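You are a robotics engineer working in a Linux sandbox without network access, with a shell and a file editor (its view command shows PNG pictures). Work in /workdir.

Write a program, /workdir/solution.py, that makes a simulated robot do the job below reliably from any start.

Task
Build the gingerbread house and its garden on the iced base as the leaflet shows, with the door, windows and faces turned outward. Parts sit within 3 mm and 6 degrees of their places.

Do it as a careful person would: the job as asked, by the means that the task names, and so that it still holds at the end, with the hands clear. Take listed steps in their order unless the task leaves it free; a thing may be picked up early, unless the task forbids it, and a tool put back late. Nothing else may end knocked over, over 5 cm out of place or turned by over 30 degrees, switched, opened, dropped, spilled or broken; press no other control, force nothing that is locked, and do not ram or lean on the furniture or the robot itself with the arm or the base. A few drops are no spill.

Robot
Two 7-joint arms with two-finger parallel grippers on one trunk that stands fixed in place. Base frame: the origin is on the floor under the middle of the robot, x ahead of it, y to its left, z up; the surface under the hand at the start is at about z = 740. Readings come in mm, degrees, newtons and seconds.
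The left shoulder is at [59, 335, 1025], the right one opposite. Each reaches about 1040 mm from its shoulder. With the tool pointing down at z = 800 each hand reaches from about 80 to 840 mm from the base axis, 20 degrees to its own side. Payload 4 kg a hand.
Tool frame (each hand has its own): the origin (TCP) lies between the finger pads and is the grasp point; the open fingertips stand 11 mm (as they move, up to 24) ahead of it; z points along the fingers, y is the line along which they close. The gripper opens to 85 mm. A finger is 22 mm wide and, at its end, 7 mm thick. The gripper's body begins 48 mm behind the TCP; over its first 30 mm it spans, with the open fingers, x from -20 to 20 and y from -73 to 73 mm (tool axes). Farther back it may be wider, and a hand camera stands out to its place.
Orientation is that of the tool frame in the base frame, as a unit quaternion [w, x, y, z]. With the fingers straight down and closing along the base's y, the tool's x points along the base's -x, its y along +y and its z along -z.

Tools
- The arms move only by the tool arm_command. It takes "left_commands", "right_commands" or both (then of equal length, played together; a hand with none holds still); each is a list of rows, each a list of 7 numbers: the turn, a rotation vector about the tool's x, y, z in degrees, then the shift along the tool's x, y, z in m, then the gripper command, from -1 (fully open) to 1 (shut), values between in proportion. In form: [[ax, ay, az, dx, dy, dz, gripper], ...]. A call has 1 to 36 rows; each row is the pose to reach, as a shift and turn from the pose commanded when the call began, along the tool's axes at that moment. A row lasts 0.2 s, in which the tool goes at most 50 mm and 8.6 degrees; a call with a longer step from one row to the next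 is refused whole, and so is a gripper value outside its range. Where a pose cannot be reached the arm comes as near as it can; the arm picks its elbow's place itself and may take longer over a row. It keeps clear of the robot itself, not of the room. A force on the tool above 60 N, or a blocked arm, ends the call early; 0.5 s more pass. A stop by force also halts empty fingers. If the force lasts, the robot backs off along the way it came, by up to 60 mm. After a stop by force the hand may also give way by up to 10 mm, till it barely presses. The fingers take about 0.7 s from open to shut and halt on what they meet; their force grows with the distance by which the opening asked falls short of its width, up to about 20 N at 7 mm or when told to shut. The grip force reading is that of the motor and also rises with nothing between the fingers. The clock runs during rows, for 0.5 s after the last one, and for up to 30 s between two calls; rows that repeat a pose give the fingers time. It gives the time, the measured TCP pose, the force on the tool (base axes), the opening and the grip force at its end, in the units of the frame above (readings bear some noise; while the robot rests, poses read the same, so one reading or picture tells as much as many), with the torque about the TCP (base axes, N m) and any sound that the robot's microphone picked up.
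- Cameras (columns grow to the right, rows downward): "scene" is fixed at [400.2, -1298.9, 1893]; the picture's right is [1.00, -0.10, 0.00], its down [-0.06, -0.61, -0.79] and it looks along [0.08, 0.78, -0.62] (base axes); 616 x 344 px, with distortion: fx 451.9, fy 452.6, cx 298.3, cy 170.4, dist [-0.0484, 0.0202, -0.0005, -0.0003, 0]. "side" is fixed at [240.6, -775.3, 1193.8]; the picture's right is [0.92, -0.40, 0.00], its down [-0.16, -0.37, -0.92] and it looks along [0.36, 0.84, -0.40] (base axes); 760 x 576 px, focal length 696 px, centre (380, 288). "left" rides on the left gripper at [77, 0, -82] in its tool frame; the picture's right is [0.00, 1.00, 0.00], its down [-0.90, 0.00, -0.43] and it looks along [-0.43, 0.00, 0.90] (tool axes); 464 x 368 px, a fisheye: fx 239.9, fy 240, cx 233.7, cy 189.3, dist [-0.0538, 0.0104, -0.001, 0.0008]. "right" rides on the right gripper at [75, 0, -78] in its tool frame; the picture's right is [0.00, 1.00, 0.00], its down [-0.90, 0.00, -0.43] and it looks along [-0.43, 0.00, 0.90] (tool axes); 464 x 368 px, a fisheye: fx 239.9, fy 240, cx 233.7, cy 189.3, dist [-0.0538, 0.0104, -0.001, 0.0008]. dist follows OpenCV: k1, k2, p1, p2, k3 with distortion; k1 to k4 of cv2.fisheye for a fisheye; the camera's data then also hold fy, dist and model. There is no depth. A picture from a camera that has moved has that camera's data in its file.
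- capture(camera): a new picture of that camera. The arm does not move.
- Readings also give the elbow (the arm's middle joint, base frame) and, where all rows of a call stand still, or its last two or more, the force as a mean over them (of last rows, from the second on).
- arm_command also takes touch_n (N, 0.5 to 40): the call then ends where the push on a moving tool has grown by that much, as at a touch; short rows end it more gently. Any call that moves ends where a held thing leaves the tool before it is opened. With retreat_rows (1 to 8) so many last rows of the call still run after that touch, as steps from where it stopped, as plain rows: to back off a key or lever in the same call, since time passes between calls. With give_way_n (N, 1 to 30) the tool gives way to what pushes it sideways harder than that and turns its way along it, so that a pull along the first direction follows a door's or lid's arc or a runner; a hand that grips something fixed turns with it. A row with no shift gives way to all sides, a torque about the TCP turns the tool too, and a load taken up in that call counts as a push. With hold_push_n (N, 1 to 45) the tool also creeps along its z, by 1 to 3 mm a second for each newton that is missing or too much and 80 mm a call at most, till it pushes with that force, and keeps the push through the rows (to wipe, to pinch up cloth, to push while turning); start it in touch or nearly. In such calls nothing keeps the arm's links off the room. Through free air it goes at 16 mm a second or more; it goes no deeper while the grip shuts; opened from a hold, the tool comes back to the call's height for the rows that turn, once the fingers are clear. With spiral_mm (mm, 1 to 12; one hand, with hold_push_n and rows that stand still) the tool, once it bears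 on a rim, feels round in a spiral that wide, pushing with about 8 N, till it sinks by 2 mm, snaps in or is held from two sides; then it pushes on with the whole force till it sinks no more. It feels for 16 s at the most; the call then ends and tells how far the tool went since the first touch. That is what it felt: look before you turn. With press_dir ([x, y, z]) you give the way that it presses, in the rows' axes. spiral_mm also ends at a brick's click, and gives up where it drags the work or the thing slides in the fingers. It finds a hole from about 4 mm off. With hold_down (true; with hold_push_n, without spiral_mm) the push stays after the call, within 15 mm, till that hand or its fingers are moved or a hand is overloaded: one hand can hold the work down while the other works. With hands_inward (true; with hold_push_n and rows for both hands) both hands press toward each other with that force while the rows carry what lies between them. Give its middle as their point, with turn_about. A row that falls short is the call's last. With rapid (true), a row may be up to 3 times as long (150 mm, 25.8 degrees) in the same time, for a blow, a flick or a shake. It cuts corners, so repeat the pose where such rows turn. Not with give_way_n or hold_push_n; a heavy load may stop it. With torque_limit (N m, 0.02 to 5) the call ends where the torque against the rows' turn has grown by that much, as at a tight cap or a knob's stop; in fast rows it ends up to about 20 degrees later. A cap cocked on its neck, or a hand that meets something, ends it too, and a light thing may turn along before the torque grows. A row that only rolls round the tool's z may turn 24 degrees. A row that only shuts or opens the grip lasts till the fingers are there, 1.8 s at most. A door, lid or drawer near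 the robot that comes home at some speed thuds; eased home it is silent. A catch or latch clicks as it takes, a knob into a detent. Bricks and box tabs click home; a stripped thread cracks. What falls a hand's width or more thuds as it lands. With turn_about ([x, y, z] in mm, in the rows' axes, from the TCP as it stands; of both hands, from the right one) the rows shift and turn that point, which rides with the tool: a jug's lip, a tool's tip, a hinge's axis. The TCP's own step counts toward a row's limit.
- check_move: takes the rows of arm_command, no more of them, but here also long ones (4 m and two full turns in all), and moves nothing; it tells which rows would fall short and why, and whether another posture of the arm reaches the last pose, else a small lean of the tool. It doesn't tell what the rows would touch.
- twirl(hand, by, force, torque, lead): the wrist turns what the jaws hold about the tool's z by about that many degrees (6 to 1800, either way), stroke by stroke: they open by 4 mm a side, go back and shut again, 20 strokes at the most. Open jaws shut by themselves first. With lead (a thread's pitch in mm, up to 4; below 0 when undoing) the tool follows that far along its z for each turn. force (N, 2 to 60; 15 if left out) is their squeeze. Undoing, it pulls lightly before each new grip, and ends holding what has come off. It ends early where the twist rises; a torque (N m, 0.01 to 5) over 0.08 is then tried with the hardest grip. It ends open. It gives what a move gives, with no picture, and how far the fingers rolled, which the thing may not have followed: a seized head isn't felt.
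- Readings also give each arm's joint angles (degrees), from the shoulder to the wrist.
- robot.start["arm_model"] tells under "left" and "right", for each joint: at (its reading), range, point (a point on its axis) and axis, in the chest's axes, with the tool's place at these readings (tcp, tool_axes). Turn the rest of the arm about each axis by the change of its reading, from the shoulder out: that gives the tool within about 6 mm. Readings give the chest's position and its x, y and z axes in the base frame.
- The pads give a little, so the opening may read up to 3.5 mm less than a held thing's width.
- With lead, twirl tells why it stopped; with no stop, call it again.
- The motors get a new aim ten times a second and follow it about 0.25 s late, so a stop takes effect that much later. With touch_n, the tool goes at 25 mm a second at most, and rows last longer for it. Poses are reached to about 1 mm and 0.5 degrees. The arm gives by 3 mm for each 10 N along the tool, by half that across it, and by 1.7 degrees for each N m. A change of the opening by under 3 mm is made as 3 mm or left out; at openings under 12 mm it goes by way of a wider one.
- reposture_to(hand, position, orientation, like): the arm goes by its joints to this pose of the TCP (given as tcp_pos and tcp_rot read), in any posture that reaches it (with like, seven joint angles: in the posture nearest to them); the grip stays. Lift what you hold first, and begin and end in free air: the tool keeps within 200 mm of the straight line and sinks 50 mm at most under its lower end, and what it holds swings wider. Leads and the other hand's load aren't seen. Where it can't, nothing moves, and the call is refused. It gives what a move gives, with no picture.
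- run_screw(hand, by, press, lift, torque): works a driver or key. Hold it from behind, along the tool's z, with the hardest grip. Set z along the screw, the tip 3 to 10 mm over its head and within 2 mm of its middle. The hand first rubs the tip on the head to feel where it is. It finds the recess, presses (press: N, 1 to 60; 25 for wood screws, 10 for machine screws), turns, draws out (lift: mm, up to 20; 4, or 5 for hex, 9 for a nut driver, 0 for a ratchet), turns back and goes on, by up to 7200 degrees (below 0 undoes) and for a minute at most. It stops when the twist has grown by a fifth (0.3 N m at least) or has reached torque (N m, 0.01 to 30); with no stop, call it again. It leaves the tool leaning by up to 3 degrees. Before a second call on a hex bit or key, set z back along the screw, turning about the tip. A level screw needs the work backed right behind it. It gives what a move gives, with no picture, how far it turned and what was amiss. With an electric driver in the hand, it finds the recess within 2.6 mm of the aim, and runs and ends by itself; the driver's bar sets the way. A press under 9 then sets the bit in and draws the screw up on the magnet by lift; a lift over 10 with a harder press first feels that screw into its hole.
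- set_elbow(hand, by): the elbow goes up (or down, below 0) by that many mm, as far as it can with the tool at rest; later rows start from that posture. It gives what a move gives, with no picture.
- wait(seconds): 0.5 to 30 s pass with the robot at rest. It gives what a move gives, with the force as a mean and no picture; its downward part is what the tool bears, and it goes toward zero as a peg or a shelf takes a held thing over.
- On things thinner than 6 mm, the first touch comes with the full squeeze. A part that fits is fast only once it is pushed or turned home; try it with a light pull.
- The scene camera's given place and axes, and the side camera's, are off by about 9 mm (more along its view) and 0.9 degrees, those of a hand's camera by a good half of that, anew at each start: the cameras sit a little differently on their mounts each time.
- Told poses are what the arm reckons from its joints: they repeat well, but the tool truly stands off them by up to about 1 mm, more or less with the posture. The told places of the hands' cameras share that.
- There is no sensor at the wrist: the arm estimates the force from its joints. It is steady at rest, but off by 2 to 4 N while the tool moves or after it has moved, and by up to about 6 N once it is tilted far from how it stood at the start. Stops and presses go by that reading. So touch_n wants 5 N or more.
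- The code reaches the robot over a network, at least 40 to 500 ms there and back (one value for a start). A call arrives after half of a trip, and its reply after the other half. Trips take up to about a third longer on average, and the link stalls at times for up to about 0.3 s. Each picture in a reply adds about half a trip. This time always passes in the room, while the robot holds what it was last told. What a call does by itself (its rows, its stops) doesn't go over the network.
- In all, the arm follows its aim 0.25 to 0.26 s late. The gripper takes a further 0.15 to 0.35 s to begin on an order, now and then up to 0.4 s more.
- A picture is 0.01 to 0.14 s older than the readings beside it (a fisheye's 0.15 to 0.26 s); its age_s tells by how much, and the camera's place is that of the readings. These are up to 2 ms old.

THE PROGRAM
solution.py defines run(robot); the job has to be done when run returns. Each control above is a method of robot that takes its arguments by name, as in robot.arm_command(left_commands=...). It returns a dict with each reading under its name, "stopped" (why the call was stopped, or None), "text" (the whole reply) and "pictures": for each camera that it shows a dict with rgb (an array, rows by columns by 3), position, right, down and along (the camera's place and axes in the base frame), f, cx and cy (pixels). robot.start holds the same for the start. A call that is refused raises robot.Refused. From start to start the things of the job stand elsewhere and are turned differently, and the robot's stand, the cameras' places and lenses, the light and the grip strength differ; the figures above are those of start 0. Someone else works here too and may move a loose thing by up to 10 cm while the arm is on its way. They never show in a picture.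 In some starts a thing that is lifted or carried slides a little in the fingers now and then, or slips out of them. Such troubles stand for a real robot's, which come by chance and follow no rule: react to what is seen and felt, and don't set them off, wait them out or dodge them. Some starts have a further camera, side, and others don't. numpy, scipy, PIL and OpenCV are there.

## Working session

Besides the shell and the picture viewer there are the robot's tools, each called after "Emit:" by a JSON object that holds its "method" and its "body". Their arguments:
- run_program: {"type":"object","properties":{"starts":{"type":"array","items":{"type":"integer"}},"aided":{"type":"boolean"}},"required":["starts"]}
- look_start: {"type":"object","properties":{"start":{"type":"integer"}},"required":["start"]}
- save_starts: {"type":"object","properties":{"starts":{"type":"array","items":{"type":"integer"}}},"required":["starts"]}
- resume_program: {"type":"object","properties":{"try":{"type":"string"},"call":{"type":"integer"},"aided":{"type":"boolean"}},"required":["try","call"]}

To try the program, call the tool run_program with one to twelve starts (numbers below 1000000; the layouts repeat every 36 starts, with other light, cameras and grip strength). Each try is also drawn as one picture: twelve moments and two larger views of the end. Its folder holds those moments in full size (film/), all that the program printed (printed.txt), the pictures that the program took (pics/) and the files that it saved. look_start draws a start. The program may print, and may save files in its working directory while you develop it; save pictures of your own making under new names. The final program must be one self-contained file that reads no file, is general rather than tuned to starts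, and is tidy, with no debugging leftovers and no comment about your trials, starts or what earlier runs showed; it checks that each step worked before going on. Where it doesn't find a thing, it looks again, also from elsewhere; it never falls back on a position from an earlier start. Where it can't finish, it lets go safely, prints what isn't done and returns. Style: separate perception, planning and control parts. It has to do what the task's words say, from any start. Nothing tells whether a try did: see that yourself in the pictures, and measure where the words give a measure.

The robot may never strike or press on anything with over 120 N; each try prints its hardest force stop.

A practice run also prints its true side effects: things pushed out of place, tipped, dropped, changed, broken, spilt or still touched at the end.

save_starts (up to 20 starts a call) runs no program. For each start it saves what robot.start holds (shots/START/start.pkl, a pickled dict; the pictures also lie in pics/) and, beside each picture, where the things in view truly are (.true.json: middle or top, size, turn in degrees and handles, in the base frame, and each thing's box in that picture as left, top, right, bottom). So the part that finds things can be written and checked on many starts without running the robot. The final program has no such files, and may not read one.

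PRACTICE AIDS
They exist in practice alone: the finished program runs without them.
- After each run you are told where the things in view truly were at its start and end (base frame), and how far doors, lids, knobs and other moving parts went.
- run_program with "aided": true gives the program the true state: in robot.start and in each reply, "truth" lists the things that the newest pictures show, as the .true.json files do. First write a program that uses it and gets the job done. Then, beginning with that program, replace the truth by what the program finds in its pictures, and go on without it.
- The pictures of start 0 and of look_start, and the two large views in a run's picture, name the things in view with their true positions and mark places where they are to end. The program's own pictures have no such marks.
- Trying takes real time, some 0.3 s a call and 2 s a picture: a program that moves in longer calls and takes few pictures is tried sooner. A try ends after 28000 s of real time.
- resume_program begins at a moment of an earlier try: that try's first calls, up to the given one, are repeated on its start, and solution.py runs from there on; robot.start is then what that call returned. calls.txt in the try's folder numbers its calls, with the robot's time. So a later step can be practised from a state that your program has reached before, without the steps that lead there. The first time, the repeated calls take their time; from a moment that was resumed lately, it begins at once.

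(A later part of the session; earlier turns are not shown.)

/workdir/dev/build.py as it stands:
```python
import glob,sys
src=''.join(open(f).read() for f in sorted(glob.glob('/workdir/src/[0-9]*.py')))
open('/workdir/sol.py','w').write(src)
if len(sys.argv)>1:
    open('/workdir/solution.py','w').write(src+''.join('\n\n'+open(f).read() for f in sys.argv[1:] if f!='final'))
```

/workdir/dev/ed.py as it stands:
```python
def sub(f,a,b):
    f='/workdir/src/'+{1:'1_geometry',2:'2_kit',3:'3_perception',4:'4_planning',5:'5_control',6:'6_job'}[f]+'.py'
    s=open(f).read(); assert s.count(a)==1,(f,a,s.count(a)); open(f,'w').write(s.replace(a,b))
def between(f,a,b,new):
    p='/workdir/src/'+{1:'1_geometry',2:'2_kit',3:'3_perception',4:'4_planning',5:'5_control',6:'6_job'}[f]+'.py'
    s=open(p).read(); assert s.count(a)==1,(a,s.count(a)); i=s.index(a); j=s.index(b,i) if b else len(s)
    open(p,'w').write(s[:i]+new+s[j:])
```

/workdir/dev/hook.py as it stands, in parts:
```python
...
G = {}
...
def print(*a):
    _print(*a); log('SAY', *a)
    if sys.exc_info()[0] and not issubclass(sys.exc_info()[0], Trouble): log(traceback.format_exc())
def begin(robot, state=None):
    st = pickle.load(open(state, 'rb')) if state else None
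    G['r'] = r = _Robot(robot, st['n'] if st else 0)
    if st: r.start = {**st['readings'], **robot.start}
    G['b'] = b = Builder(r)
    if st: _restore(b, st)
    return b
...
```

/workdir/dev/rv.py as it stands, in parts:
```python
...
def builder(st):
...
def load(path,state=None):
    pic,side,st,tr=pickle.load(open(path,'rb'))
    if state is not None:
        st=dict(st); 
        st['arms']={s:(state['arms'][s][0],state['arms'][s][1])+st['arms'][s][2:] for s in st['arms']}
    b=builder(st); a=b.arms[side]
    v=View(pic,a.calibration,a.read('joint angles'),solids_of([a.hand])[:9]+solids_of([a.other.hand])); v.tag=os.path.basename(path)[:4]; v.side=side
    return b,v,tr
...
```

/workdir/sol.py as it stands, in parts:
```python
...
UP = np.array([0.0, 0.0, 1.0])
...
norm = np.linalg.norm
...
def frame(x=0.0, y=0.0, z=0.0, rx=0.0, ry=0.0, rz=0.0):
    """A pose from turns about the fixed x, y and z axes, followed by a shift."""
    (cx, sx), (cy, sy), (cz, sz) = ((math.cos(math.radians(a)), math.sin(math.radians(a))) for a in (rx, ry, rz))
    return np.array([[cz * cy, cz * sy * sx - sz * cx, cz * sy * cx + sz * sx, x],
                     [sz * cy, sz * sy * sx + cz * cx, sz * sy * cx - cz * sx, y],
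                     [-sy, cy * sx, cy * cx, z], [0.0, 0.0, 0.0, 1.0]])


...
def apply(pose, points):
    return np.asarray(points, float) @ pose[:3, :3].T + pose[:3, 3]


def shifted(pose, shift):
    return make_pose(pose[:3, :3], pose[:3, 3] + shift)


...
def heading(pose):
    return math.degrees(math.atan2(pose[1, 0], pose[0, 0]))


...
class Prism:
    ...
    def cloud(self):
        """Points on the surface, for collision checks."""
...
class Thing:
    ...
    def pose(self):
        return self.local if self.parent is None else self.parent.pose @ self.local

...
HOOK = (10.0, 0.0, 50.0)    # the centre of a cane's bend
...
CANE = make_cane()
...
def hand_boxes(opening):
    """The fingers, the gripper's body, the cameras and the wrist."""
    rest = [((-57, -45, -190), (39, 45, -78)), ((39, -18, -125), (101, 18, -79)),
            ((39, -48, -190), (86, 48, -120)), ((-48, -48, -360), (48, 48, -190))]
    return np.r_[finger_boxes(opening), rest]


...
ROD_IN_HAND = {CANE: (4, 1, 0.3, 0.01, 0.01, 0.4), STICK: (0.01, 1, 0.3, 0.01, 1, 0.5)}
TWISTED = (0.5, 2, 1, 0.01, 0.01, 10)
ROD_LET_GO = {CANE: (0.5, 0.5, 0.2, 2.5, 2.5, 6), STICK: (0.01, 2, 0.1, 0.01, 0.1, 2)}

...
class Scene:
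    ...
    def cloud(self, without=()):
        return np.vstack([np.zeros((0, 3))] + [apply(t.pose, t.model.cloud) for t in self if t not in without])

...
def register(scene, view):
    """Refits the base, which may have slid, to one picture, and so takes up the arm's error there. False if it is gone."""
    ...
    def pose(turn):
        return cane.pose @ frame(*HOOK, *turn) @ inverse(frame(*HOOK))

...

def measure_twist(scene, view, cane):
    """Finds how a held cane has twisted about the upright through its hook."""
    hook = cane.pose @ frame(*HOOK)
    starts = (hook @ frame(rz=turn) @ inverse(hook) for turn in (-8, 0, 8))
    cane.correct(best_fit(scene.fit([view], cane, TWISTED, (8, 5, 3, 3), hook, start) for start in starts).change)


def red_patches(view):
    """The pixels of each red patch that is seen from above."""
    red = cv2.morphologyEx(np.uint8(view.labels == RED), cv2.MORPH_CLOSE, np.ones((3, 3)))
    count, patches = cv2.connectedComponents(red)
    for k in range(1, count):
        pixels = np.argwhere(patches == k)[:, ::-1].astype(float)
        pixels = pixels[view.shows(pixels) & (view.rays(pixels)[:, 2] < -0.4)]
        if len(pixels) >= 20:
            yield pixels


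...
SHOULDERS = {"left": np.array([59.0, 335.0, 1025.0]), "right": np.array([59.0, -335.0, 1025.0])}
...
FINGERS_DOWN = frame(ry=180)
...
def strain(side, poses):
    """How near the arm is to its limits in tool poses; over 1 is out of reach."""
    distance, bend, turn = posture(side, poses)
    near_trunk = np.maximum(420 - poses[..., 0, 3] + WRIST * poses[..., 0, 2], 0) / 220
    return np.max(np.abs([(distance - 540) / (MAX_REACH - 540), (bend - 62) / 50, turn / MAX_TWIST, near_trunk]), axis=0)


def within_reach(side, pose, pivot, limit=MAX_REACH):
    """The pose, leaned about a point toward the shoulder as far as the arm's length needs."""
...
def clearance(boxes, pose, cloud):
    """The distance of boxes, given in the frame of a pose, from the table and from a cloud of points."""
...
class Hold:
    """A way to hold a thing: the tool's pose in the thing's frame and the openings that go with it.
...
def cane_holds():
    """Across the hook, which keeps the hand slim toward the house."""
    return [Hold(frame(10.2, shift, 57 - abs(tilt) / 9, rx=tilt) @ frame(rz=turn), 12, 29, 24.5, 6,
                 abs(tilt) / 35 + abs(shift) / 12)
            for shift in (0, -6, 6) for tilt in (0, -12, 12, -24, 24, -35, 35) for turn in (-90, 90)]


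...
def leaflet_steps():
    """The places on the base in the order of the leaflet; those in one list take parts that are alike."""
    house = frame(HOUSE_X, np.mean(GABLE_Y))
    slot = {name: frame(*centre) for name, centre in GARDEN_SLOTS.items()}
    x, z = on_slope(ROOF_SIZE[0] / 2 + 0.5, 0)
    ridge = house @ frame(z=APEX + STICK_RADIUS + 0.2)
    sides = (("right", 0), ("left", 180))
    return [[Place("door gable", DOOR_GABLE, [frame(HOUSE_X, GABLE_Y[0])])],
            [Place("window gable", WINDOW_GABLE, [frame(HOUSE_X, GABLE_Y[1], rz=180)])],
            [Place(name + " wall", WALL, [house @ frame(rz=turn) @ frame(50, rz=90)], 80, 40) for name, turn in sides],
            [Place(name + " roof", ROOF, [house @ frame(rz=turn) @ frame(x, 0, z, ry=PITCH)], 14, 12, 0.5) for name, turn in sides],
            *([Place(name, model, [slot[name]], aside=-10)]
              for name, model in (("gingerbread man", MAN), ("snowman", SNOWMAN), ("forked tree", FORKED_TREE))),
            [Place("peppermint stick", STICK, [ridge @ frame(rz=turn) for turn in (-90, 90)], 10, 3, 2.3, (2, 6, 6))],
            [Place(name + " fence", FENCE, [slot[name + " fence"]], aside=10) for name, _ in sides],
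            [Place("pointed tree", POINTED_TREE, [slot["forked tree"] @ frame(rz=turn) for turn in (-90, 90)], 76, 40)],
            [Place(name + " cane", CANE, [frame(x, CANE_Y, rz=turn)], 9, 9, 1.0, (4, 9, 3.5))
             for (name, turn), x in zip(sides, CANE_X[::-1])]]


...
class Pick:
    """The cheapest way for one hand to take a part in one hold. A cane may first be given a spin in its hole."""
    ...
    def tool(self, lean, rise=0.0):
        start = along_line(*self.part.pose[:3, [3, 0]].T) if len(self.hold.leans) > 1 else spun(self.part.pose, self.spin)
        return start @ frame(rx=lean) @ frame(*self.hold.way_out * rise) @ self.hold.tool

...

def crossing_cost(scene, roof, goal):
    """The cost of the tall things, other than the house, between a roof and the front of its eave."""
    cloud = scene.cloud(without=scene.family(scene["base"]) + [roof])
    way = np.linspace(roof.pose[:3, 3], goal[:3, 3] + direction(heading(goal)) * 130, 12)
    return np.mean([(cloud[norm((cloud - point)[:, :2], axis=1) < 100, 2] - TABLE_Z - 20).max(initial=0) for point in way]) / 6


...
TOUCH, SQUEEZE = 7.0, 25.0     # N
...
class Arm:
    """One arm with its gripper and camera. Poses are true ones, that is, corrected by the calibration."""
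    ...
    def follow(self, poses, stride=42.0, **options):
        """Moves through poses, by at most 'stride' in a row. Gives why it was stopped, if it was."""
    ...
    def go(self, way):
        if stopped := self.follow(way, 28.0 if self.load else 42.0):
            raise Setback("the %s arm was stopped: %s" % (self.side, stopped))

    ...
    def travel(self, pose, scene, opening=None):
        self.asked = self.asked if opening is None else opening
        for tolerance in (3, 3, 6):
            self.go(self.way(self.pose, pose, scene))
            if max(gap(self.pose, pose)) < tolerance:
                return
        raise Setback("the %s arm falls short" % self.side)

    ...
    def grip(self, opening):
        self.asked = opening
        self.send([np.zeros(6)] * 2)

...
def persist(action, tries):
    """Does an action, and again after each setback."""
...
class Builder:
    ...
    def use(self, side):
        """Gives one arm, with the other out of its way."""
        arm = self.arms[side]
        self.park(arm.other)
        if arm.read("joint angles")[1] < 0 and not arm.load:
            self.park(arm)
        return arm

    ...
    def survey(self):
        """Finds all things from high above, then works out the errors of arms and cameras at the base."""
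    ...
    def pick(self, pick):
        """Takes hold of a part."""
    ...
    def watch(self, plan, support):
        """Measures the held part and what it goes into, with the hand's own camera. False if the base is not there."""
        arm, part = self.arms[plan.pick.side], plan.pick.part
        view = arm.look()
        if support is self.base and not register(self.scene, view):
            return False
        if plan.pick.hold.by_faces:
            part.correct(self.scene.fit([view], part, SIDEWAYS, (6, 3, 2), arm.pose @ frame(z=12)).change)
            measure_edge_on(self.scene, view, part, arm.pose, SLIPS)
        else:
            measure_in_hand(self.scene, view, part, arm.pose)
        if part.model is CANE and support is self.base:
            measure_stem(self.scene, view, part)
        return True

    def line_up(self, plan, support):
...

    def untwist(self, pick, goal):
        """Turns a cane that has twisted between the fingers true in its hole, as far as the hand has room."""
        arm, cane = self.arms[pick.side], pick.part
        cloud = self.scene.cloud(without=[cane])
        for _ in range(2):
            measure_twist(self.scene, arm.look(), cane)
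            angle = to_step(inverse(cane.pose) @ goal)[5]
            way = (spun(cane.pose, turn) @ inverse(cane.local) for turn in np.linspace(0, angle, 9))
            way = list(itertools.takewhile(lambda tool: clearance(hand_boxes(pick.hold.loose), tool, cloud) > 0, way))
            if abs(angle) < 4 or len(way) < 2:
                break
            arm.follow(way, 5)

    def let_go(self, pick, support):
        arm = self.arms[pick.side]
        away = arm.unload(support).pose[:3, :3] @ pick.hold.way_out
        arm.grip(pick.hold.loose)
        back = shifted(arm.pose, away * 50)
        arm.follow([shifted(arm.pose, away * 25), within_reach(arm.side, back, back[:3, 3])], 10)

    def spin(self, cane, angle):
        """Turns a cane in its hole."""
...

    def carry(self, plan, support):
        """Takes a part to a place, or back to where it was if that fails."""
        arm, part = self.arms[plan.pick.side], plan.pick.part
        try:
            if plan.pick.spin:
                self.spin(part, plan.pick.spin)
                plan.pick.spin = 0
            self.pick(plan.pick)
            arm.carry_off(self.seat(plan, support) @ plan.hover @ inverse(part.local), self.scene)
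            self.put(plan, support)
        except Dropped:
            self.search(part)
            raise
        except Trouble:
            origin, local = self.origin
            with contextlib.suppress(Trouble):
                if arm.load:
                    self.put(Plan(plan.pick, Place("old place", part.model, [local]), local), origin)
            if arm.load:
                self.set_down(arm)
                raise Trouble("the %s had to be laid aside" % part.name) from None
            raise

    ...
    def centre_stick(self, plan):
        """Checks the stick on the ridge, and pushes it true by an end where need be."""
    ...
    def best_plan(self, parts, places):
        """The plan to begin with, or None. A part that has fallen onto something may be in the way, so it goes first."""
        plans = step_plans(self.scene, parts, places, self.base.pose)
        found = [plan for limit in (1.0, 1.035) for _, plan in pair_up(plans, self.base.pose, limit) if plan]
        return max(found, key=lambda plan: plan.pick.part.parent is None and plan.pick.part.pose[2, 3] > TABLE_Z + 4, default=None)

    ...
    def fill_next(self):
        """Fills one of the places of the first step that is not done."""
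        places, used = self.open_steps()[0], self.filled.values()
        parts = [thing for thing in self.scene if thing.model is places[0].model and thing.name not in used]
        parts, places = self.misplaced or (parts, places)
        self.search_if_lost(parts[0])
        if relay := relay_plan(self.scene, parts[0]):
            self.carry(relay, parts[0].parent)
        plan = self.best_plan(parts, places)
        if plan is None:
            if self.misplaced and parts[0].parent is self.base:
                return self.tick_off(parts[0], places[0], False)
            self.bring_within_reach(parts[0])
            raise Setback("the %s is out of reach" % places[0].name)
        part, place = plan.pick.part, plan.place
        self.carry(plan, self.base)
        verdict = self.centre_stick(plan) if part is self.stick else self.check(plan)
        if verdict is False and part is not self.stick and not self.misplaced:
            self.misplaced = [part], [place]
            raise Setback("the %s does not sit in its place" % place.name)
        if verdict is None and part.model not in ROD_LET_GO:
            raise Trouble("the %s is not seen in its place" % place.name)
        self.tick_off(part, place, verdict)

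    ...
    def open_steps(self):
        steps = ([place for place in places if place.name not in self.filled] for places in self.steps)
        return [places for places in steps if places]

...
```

```bash
cd /workdir && cat > dev/t118.py <<'E'
from dev.rv import *
b=builder(pickle.load(open('runs/080_start145/end.pkl','rb')))
canes=[t for t in b.scene if t.model is CANE]
for place in b.steps[-1]:
    goal=b.base.pose@place.poses[0]
    cane=min(canes,key=lambda c:norm(c.pose[:3,3]-goal[:3,3])); cloud=b.scene.cloud(without=[cane])
    print(place.name)
    for lean in (0,4,8):
      for tilt in (-24,0,12,24,35,45,55):
        row=[]
        for flip in (0,180):
          for (x,z,d) in ((10,65,12),(10,65,16),(14,65,12)):
            h=Hold(frame(x,0,z,ry=tilt)@frame(rz=flip),d,8,6,5,0)
            g=b.base.pose@frame(*place.poses[0][:3,3])@frame(rx=lean)@frame(rz=heading(place.poses[0]))
            row.append(min(clearance(hand_boxes(h.loose),shifted(g@h.tool,UP*r),cloud) for r in (1,20)))
        print('  lean',lean,'tilt',tilt,np.round(row,1))
E
python -m dev.t118
```

```text
right cane
  lean 0 tilt -24 [0. 0. 0. 0. 0. 0.]
  lean 0 tilt 0 [0. 0. 0. 0. 0. 0.]
  lean 0 tilt 12 [0. 0. 0. 0. 0. 0.]
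  lean 0 tilt 24 [0. 0. 0. 0. 0. 0.]
  lean 0 tilt 35 [0. 0. 0. 0. 0. 0.]
  lean 0 tilt 45 [0. 0. 0. 0. 0. 0.]
  lean 0 tilt 55 [0. 0. 0. 0. 0. 0.]
  lean 4 tilt -24 [0. 0. 0. 0. 0. 0.]
  lean 4 tilt 0 [0. 0. 0. 0. 0. 0.]
  lean 4 tilt 12 [0.1 0.  1.3 0.1 0.  1.3]
  lean 4 tilt 24 [2.  1.7 2.1 2.  1.7 2.1]
  lean 4 tilt 35 [1.3 1.3 2.3 1.3 1.3 2.3]
  lean 4 tilt 45 [1.3 1.3 1.1 1.3 1.3 1.1]
  lean 4 tilt 55 [1.  0.6 1.  1.  0.6 0.1]
  lean 8 tilt -24 [0. 0. 0. 0. 0. 0.]
  lean 8 tilt 0 [0. 0. 0. 0. 0. 0.]
  lean 8 tilt 12 [1.  0.2 5.  1.  0.2 5. ]
  lean 8 tilt 24 [7.4 3.6 9.  7.4 3.6 9. ]
  lean 8 tilt 35 [7.5 7.  8.5 7.5 7.  8.5]
  lean 8 tilt 45 [6.9 6.9 6.8 6.9 6.9 6.8]
  lean 8 tilt 55 [6.2 4.3 5.7 1.8 1.8 0. ]
left cane
  lean 0 tilt -24 [0. 0. 0. 0. 0. 0.]
  lean 0 tilt 0 [0. 0. 0. 0. 0. 0.]
  lean 0 tilt 12 [0. 0. 0. 0. 0. 0.]
  lean 0 tilt 24 [1.3 0.  2.9 1.3 0.  2.9]
  lean 0 tilt 35 [3.5 0.1 6.5 3.5 0.1 6.5]
  lean 0 tilt 45 [3.6 0.  6.4 3.6 0.  6.4]
  lean 0 tilt 55 [1.7 0.  2.9 1.7 0.  2.9]
  lean 4 tilt -24 [0. 0. 0. 0. 0. 0.]
  lean 4 tilt 0 [0.  0.  1.7 0.  0.  1.7]
  lean 4 tilt 12 [2.4 2.  2.4 2.4 2.  2.4]
  lean 4 tilt 24 [3.2 2.  5.8 3.2 2.  5.8]
  lean 4 tilt 35 [6.1 2.6 8.5 6.1 2.6 8.5]
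  lean 4 tilt 45 [5.6 2.  8.3 5.6 2.  8.3]
  lean 4 tilt 55 [3.2 0.6 4.9 3.2 0.6 4.9]
  lean 8 tilt -24 [0. 0. 0. 0. 0. 0.]
  lean 8 tilt 0 [2.7 0.  3.2 2.7 0.  3.2]
  lean 8 tilt 12 [8.7 6.2 9.5 8.7 6.2 9.5]
  lean 8 tilt 24 [10.1  8.7 11.5 10.1  8.7 11.5]
  lean 8 tilt 35 [11.7  8.8 13.5 11.7  8.8 13.5]
  lean 8 tilt 45 [ 9.9  7.3 11.7  9.9  7.3 11.7]
  lean 8 tilt 55 [7.3 5.6 9.  7.3 5.6 9. ]
```

```bash
cd /workdir && cat > dev/ed46.py <<'E'
from dev.ed import *
sub(3,'''TWISTED = (0.5, 2, 1, 0.01, 0.01, 10)
''','')
between(3,'def measure_twist','def red_patches','')
sub(6,'''                if part.model is CANE and support is self.base:
                    part.local = held
                    self.untwist(plan.pick, goal)
''','')
between(6,'    def untwist','    def let_go','')
sub(4,'''frame(rz=turn), 12, 29, 24.5, 6,
                 abs(tilt) / 35 + abs(shift) / 12)
            for shift in (0, -6, 6) for tilt in (0, -12, 12, -24, 24, -35, 35) for turn in (-90, 90)]
''','''frame(rz=turn), 12, 28, 25.9, 6.5,
                 abs(tilt) / 35 + abs(shift) / 12, more=0.2)
            for shift in (0, -6, 6) for tilt in (0, -12, 12, -24, 24, -35, 35) for turn in (-90, 90)]


def pinch_holds():
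    """The top of a cane's hook by its faces, with the hand leaning out of the hook's plane."""
    return [Hold(frame(*HOOK, ry=tilt) @ frame(z=10.7, rx=lean) @ frame(rz=flip), 5.5, 7.1, 6.0, 9, abs(lean) / 10 + abs(tilt) / 8, firm=0.8)
            for lean in (-20, -15, -10, 10, 15, 20) for tilt in (0, -12, 12, -24, 24) for flip in (0, 180)]
''')
sub(4,'''def crossing_cost(''','''def pinching_pick(scene, cane):
    """The best way to pinch the hook of a cane, or None."""
    cloud = scene.cloud(without=[cane])
    picks = (Pick(side, cane, hold, cloud) for side in SHOULDERS for hold in pinch_holds())
    return min((pick for pick in picks if pick.cost < np.inf), key=lambda pick: pick.cost, default=None)


def crossing_cost(''')
sub(4,'(4, 9, 3.5))','(4, 9, 6))')
sub(6,'''    def carry(self, plan, support):''','''    def straighten(self, plan):
        """Pinches the hook of a cane that was let go. That turns it true if it has twisted between the fingers."""
        plan.pick.part.local = plan.goal
        if pick := pinching_pick(self.scene, plan.pick.part):
            self.pick(pick)
            self.let_go(pick, self.base)

    def carry(self, plan, support):''')
sub(6,'''        verdict = self.centre_stick(plan) if''','''        if part.model is CANE:
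            with contextlib.suppress(Trouble):
                persist(lambda: self.straighten(plan), 2)
        verdict = self.centre_stick(plan) if''')
E
cat dev/ed.py; python -m dev.ed46; sed -i '/measure_twist/d' dev/hook.py; python dev/build.py; cat > dev/t119.py <<'E'
from dev.rv import *
for run in sorted(glob.glob('runs/080_start*')+glob.glob('runs/063_start*')):
    if not os.path.exists(run+'/end.pkl'): continue
    b=builder(pickle.load(open(run+'/end.pkl','rb'))); row=[]
    for place in b.steps[-1]:
        if place.name not in b.filled: continue
        cane=b.scene[b.filled[place.name]]; cane.local=place.poses[0]
        p=pinching_pick(b.scene,cane); cloud=b.scene.cloud(without=[cane])
        row.append(p and '%s %s %.1f cl %.1f st %.2f'%(p.side[0],(p.hold.tool@FINGERS_DOWN)[:3,2].round(2),p.cost,clearance(hand_boxes(p.hold.wide),p.tool(0),cloud),strain(p.side,p.tool(0))))
    print(run[5:],b.base.pose[:2,3].round(),round(heading(b.base.pose)),row)
E
python -m dev.t119
```

```text
def sub(f,a,b):
    f='/workdir/src/'+{1:'1_geometry',2:'2_kit',3:'3_perception',4:'4_planning',5:'5_control',6:'6_job'}[f]+'.py'
    s=open(f).read(); assert s.count(a)==1,(f,a,s.count(a)); open(f,'w').write(s.replace(a,b))
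def between(f,a,b,new):
    p='/workdir/src/'+{1:'1_geometry',2:'2_kit',3:'3_perception',4:'4_planning',5:'5_control',6:'6_job'}[f]+'.py'
    s=open(p).read(); assert s.count(a)==1,(a,s.count(a)); i=s.index(a); j=s.index(b,i) if b else len(s)
    open(p,'w').write(s[:i]+new+s[j:])
063_start108 [433. -11.] 178 ['r [-0.   -0.34  0.94] 3.2 cl 3.8 st 0.60', 'l [0.   0.34 0.94] 3.0 cl 4.9 st 0.51']
063_start120 [443. 100.] -115 []
063_start125 [522. -18.] 169 ['l [-0.   -0.34  0.94] 3.2 cl 3.8 st 0.30', 'l [0.   0.34 0.94] 3.0 cl 4.9 st 0.34']
063_start130 [482. -43.] -179 []
063_start131 [621. 116.] -92 ['r [-0.   -0.34  0.94] 3.2 cl 3.8 st 0.33', 'r [0.   0.34 0.94] 3.0 cl 4.9 st 0.61']
063_start132 [479.  14.] -161 ['r [-0.   -0.34  0.94] 3.2 cl 3.8 st 0.59', 'l [0.   0.34 0.94] 3.1 cl 4.9 st 0.70']
063_start133 [538. 102.] 1 ['l [ 0.   -0.34  0.94] 3.2 cl 3.8 st 0.59', 'l [-0.    0.34  0.94] 3.0 cl 4.9 st 0.39']
063_start134 [504.  16.] 160 ['l [-0.   -0.34  0.94] 3.2 cl 3.8 st 0.21', 'l [0.   0.34 0.94] 3.0 cl 4.9 st 0.36']
063_start135 [547.  72.] -166 []
080_start144 [433.   2.] 180 ['r [-0.   -0.34  0.94] 3.3 cl 3.8 st 0.64', 'l [0.   0.34 0.94] 3.0 cl 4.9 st 0.53']
080_start145 [533. -43.] 15 ['r [ 0.   -0.34  0.94] 3.2 cl 3.8 st 0.24', 'r [-0.    0.34  0.94] 3.0 cl 4.9 st 0.39']
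080_start146 [536.  50.] 10 ['r [ 0.   -0.34  0.94] 3.2 cl 3.8 st 0.31', 'r [-0.    0.34  0.94] 3.0 cl 4.9 st 0.47']
080_start147 [499.  71.] 169 ['l [-0.   -0.34  0.94] 3.2 cl 3.8 st 0.35', 'l [0.   0.34 0.94] 3.0 cl 4.9 st 0.19']
080_start148 [542.   6.] -177 []
080_start149 [570.  -2.] 4 ['r [ 0.   -0.34  0.94] 3.2 cl 3.8 st 0.31', 'r [-0.    0.34  0.94] 3.0 cl 4.9 st 0.48']
080_start150 [646.  99.] -91 ['l [ 0.   -0.34  0.94] 3.2 cl 3.8 st 0.56', 'r [0.   0.34 0.94] 3.0 cl 4.9 st 0.60']
080_start151 [458. -14.] 27 ['r [ 0.   -0.34  0.94] 3.2 cl 3.8 st 0.26', 'r [-0.    0.34  0.94] 3.0 cl 4.9 st 0.47']
080_start152 [562.  21.] -3 ['r [ 0.   -0.34  0.94] 3.2 cl 3.8 st 0.45', 'r [-0.    0.34  0.94] 3.0 cl 4.9 st 0.60']
080_start153 [485.  48.] 161 ['l [-0.   -0.34  0.94] 3.2 cl 3.8 st 0.28', 'l [0.   0.34 0.94] 3.0 cl 4.9 st 0.20']
080_start154 [526. 104.] -6 ['l [ 0.   -0.34  0.94] 3.2 cl 3.8 st 0.43', 'l [-0.    0.34  0.94] 3.0 cl 4.9 st 0.38']
080_start155 [625. -12.] -87 ['l [ 0.   -0.34  0.94] 3.2 cl 3.8 st 0.36', 'r [0.   0.34 0.94] 3.0 cl 4.9 st 0.35']
```

```bash
cd /workdir && cat > dev/ed47.py <<'E'
from dev.ed import *
between(6,'    def straighten','    def carry(','''    def straighten(self, cane):
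        """Pinches the hook of a cane in its hole. That turns it true if it has twisted between the fingers."""
        if pinch := pinching_pick(self.scene, cane):
            arm, above = self.use(pinch.side), pinch.tool(0, 25)
            arm.travel(within_reach(arm.side, above, above[:3, 3]), self.scene, pinch.hold.wide)
            if register(self.scene, arm.look()) and not arm.follow([pinch.tool(0, 15), pinch.tool(0)], 3.5, touch_n=TOUCH):
                arm.grip(pinch.hold.squeezed)
                arm.grip(pinch.hold.wide)
            arm.follow([pinch.tool(0, 20)], 6)

''')
sub(6,'''            with contextlib.suppress(Trouble):
                persist(lambda: self.straighten(plan), 2)
''','''            part.local = plan.goal
            with contextlib.suppress(Trouble):
                self.straighten(part)
''')
sub(4,'''5.5, 7.1, 6.0, 9, abs(lean) / 10 + abs(tilt) / 8, firm=0.8)
            for lean in (-20, -15, -10, 10, 15, 20) for''','''5.5, 8, 6.5, 8, abs(lean) / 12 + abs(tilt) / 8)
            for lean in (-25, -20, -15, 15, 20, 25) for''')
E
python -m dev.ed47; python dev/build.py; python -m dev.t119 | tail -4
cat > dev/m_cane.py <<'E'
def main(robot):
    b = begin(robot)
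    b.survey(); b.steps = b.steps[-1:]
    def tr(pose):
        c = apply(pose, CANE.middle)
        t = min((t for t in G['r'].truth if 'cane' in t['name']), key=lambda t: norm(np.array(t['centre']) - c), default=None)
        return '??' if t is None else '%.1f/%s/%.1f' % ((t['yaw'] - heading(pose) + 180) % 360 - 180, t['tilt'], t['centre'][2])
    plans = []
    while b.open_steps():
        places = b.open_steps()[0]; parts = [t for t in b.scene if t.model is CANE and t.name not in b.filled.values()]
        plan = b.best_plan(parts, places); b.carry(plan, b.base); b.filled[plan.place.name] = plan.pick.part.name
        plan.pick.part.local = plan.goal; plans.append(plan)
    all_holds = pinch_holds()
    for k, (lean, angle) in enumerate([(25, 12), (25, -12), (20, -7), (20, 7), (25, -18), (25, 18), (25, 0), (20, 0)]):
        plan = plans[k % 2]; part = plan.pick.part; goal = b.base.pose @ plan.goal
        globals()['pinch_holds'] = lambda: [h for h in all_holds if abs((plan.goal @ h.tool)[1, 2] - math.sin(math.radians(lean))) < 0.01]
        try:
            if angle: b.spin(part, angle)
            b.arms['left'].look(); b.arms['right'].look(); row = []
            _look = Arm.look
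            def look(arm): v = _look(arm); row.append(tr(goal)); return v
            Arm.look = look
            part.local = plan.goal
            b.straighten(part)
            min(b.arms.values(), key=lambda a: norm(a.pose[:3, 3] - goal[:3, 3])).look()
            Arm.look = _look
            print('TRIAL', lean, angle, plan.place.name, *row)
        except Trouble as e:
            print('trouble', e); break
E
sed -i "s/b.arms\['left'\].look(); b.arms\['right'\].look(); row/row/" dev/m_cane.py; python dev/build.py dev/hook.py dev/m_cane.py && python -c "import solution"
```

```text
080_start152 [562.  21.] -3 ['r [ 0.   -0.42  0.91] 2.9 cl 5.9 st 0.51', 'r [-0.    0.42  0.91] 2.1 cl 10.0 st 0.67']
080_start153 [485.  48.] 161 ['l [-0.   -0.42  0.91] 2.9 cl 5.9 st 0.26', 'l [0.   0.42 0.91] 2.1 cl 10.0 st 0.20']
080_start154 [526. 104.] -6 ['l [ 0.   -0.42  0.91] 2.9 cl 5.9 st 0.51', 'l [-0.    0.42  0.91] 2.1 cl 10.0 st 0.39']
080_start155 [625. -12.] -87 ['l [ 0.   -0.42  0.91] 2.9 cl 5.9 st 0.39', 'l [-0.    0.42  0.91] 2.1 cl 10.0 st 0.49']
```

Emit:
{"method": "run_program", "body": {"starts": [165,158], "aided": true}}

```text
start 165: the program ran to its end; ended at 380 s after 185 calls; force stops 0; side effects: none; picture: runs/087_start165/film.png
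truly, at the start (base frame, mm): iced gingerbread base middle [499.0, -2.0, 748.0], turned 6.0 degrees; gingerbread wall middle [646.0, 343.0, 783.0], turned -92.0 degrees; gingerbread wall middle [694.0, 341.0, 783.0], turned -92.0 degrees; gingerbread door gable middle [742.0, 339.0, 813.0], turned -92.0 degrees; gingerbread window gable middle [790.0, 337.0, 813.0], turned -92.0 degrees; gingerbread fence middle [669.0, -232.0, 770.0], turned -87.0 degrees; gingerbread fence middle [674.0, -336.0, 770.0], turned -87.0 degrees; gingerbread man middle [733.0, -211.0, 787.0], turned -87.0 degrees; snowman cookie middle [737.0, -286.0, 781.0], turned -87.0 degrees; forked tree cookie middle [799.0, -226.0, 790.0], turned -87.0 degrees; pointed tree cookie middle [804.0, -330.0, 794.0], turned -87.0 degrees; gingerbread roof middle [481.0, 213.0, 753.0], turned 74.0 degrees; candy cane middle [720.0, -367.0, 784.0], turned -87.0 degrees; gingerbread roof middle [486.0, -284.0, 753.0], turned -103.0 degrees; candy cane middle [760.0, -365.0, 784.0], turned -87.0 degrees; peppermint stick middle [744.0, 95.0, 745.0], turned 180.0 degrees
truly, at the end (base frame, mm): iced gingerbread base middle [499.0, -2.0, 748.0], turned 6.0 degrees; gingerbread wall middle [646.0, 343.0, 783.0], turned -92.0 degrees; gingerbread wall middle [694.0, 341.0, 783.0], turned -92.0 degrees; gingerbread door gable middle [742.0, 339.0, 813.0], turned -92.0 degrees; gingerbread window gable middle [790.0, 337.0, 813.0], turned -92.0 degrees; gingerbread fence middle [669.0, -232.0, 770.0], turned -87.0 degrees; gingerbread fence middle [674.0, -336.0, 770.0], turned -87.0 degrees; gingerbread man middle [733.0, -211.0, 787.0], turned -87.0 degrees; snowman cookie middle [737.0, -286.0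, 781.0], turned -87.0 degrees; forked tree cookie middle [799.0, -226.0, 790.0], turned -87.0 degrees; pointed tree cookie middle [804.0, -330.0, 794.0], turned -87.0 degrees; gingerbread roof middle [481.0, 213.0, 753.0], turned 74.0 degrees; candy cane middle [506.0, -81.0, 782.0], turned 5.0 degrees; gingerbread roof middle [486.0, -284.0, 753.0], turned -103.0 degrees; candy cane middle [437.0, -88.0, 782.0], turned -174.0 degrees; peppermint stick middle [744.0, 95.0, 745.0], turned 180.0 degrees
TRIAL 25 12 left cane 7.5/5/782.0 3.5/5/782.0
TRIAL 25 -12 right cane -11.5/6/781.0 0.5/5/782.0
TRIAL 20 -7 left cane -3.5/5/782.0 0.5/5/782.0
TRIAL 20 7 right cane 7.5/6/782.0 0.5/5/782.0
TRIAL 25 -18 left cane -16.5/7/781.0 0.5/5/782.0
TRIAL 25 18 right cane 17.5/6/781.0 -0.5/5/782.0
TRIAL 25 0 left cane 0.5/5/782.0 0.5/5/782.0
TRIAL 20 0 right cane -0.6/5/782.0 -0.6/5/782.0

start 158: the program ran to its end; ended at 64 s after 29 calls; force stops 0; side effects: none; picture: runs/087_start158/film.png
truly, at the start (base frame, mm): iced gingerbread base middle [448.0, 12.0, 748.0], turned 98.0 degrees; gingerbread wall middle [662.0, 334.0, 783.0], turned -91.0 degrees; gingerbread wall middle [710.0, 334.0, 783.0], turned -91.0 degrees; gingerbread door gable middle [758.0, 333.0, 813.0], turned -91.0 degrees; gingerbread window gable middle [805.0, 332.0, 813.0], turned -91.0 degrees; gingerbread fence middle [660.0, -315.0, 770.0], turned -83.0 degrees; gingerbread fence middle [672.0, -418.0, 770.0], turned -83.0 degrees; gingerbread man middle [722.0, -289.0, 787.0], turned -83.0 degrees; snowman cookie middle [731.0, -364.0, 781.0], turned -83.0 degrees; forked tree cookie middle [789.0, -299.0, 790.0], turned -83.0 degrees; pointed tree cookie middle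 [801.0, -403.0, 794.0], turned -83.0 degrees; gingerbread roof middle [467.0, 296.0, 753.0], turned 167.0 degrees; candy cane middle [721.0, -445.0, 784.0], turned -83.0 degrees; gingerbread roof middle [492.0, -266.0, 753.0], turned -22.0 degrees; candy cane middle [761.0, -440.0, 784.0], turned -83.0 degrees; peppermint stick middle [625.0, 54.0, 745.0], turned 138.0 degrees
truly, at the end (base frame, mm): iced gingerbread base middle [378.0, -10.0, 748.0], turned 97.0 degrees; gingerbread wall middle [662.0, 334.0, 783.0], turned -91.0 degrees; gingerbread wall middle [710.0, 334.0, 783.0], turned -91.0 degrees; gingerbread door gable middle [758.0, 333.0, 813.0], turned -91.0 degrees; gingerbread window gable middle [805.0, 332.0, 813.0], turned -91.0 degrees; gingerbread fence middle [660.0, -315.0, 770.0], turned -83.0 degrees; gingerbread fence middle [672.0, -418.0, 770.0], turned -83.0 degrees; gingerbread man middle [722.0, -289.0, 787.0], turned -83.0 degrees; snowman cookie middle [731.0, -364.0, 781.0], turned -83.0 degrees; forked tree cookie middle [789.0, -299.0, 790.0], turned -83.0 degrees; pointed tree cookie middle [801.0, -403.0, 794.0], turned -83.0 degrees; gingerbread roof middle [467.0, 296.0, 753.0], turned 167.0 degrees; candy cane middle [721.0, -445.0, 784.0], turned -83.0 degrees; gingerbread roof middle [492.0, -266.0, 753.0], turned -22.0 degrees; candy cane middle [761.0, -440.0, 784.0], turned -83.0 degrees; peppermint stick middle [625.0, 54.0, 745.0], turned 138.0 degrees
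~^^
  File "solution.py", line 2013, in survey
    raise Setback("the base could not be measured")
<run_path>.Setback: the base could not be measured
```

```bash
cd /workdir && python dev/build.py final && python -c "import solution; print('ok')" && wc -l solution.py && grep -n "pickle\|open(\|imwrite\|truth" solution.py | head; cp solution.py final_v2.py; python -m pyflakes solution.py 2>/dev/null | head
```

```text
ok
2366 solution.py
```

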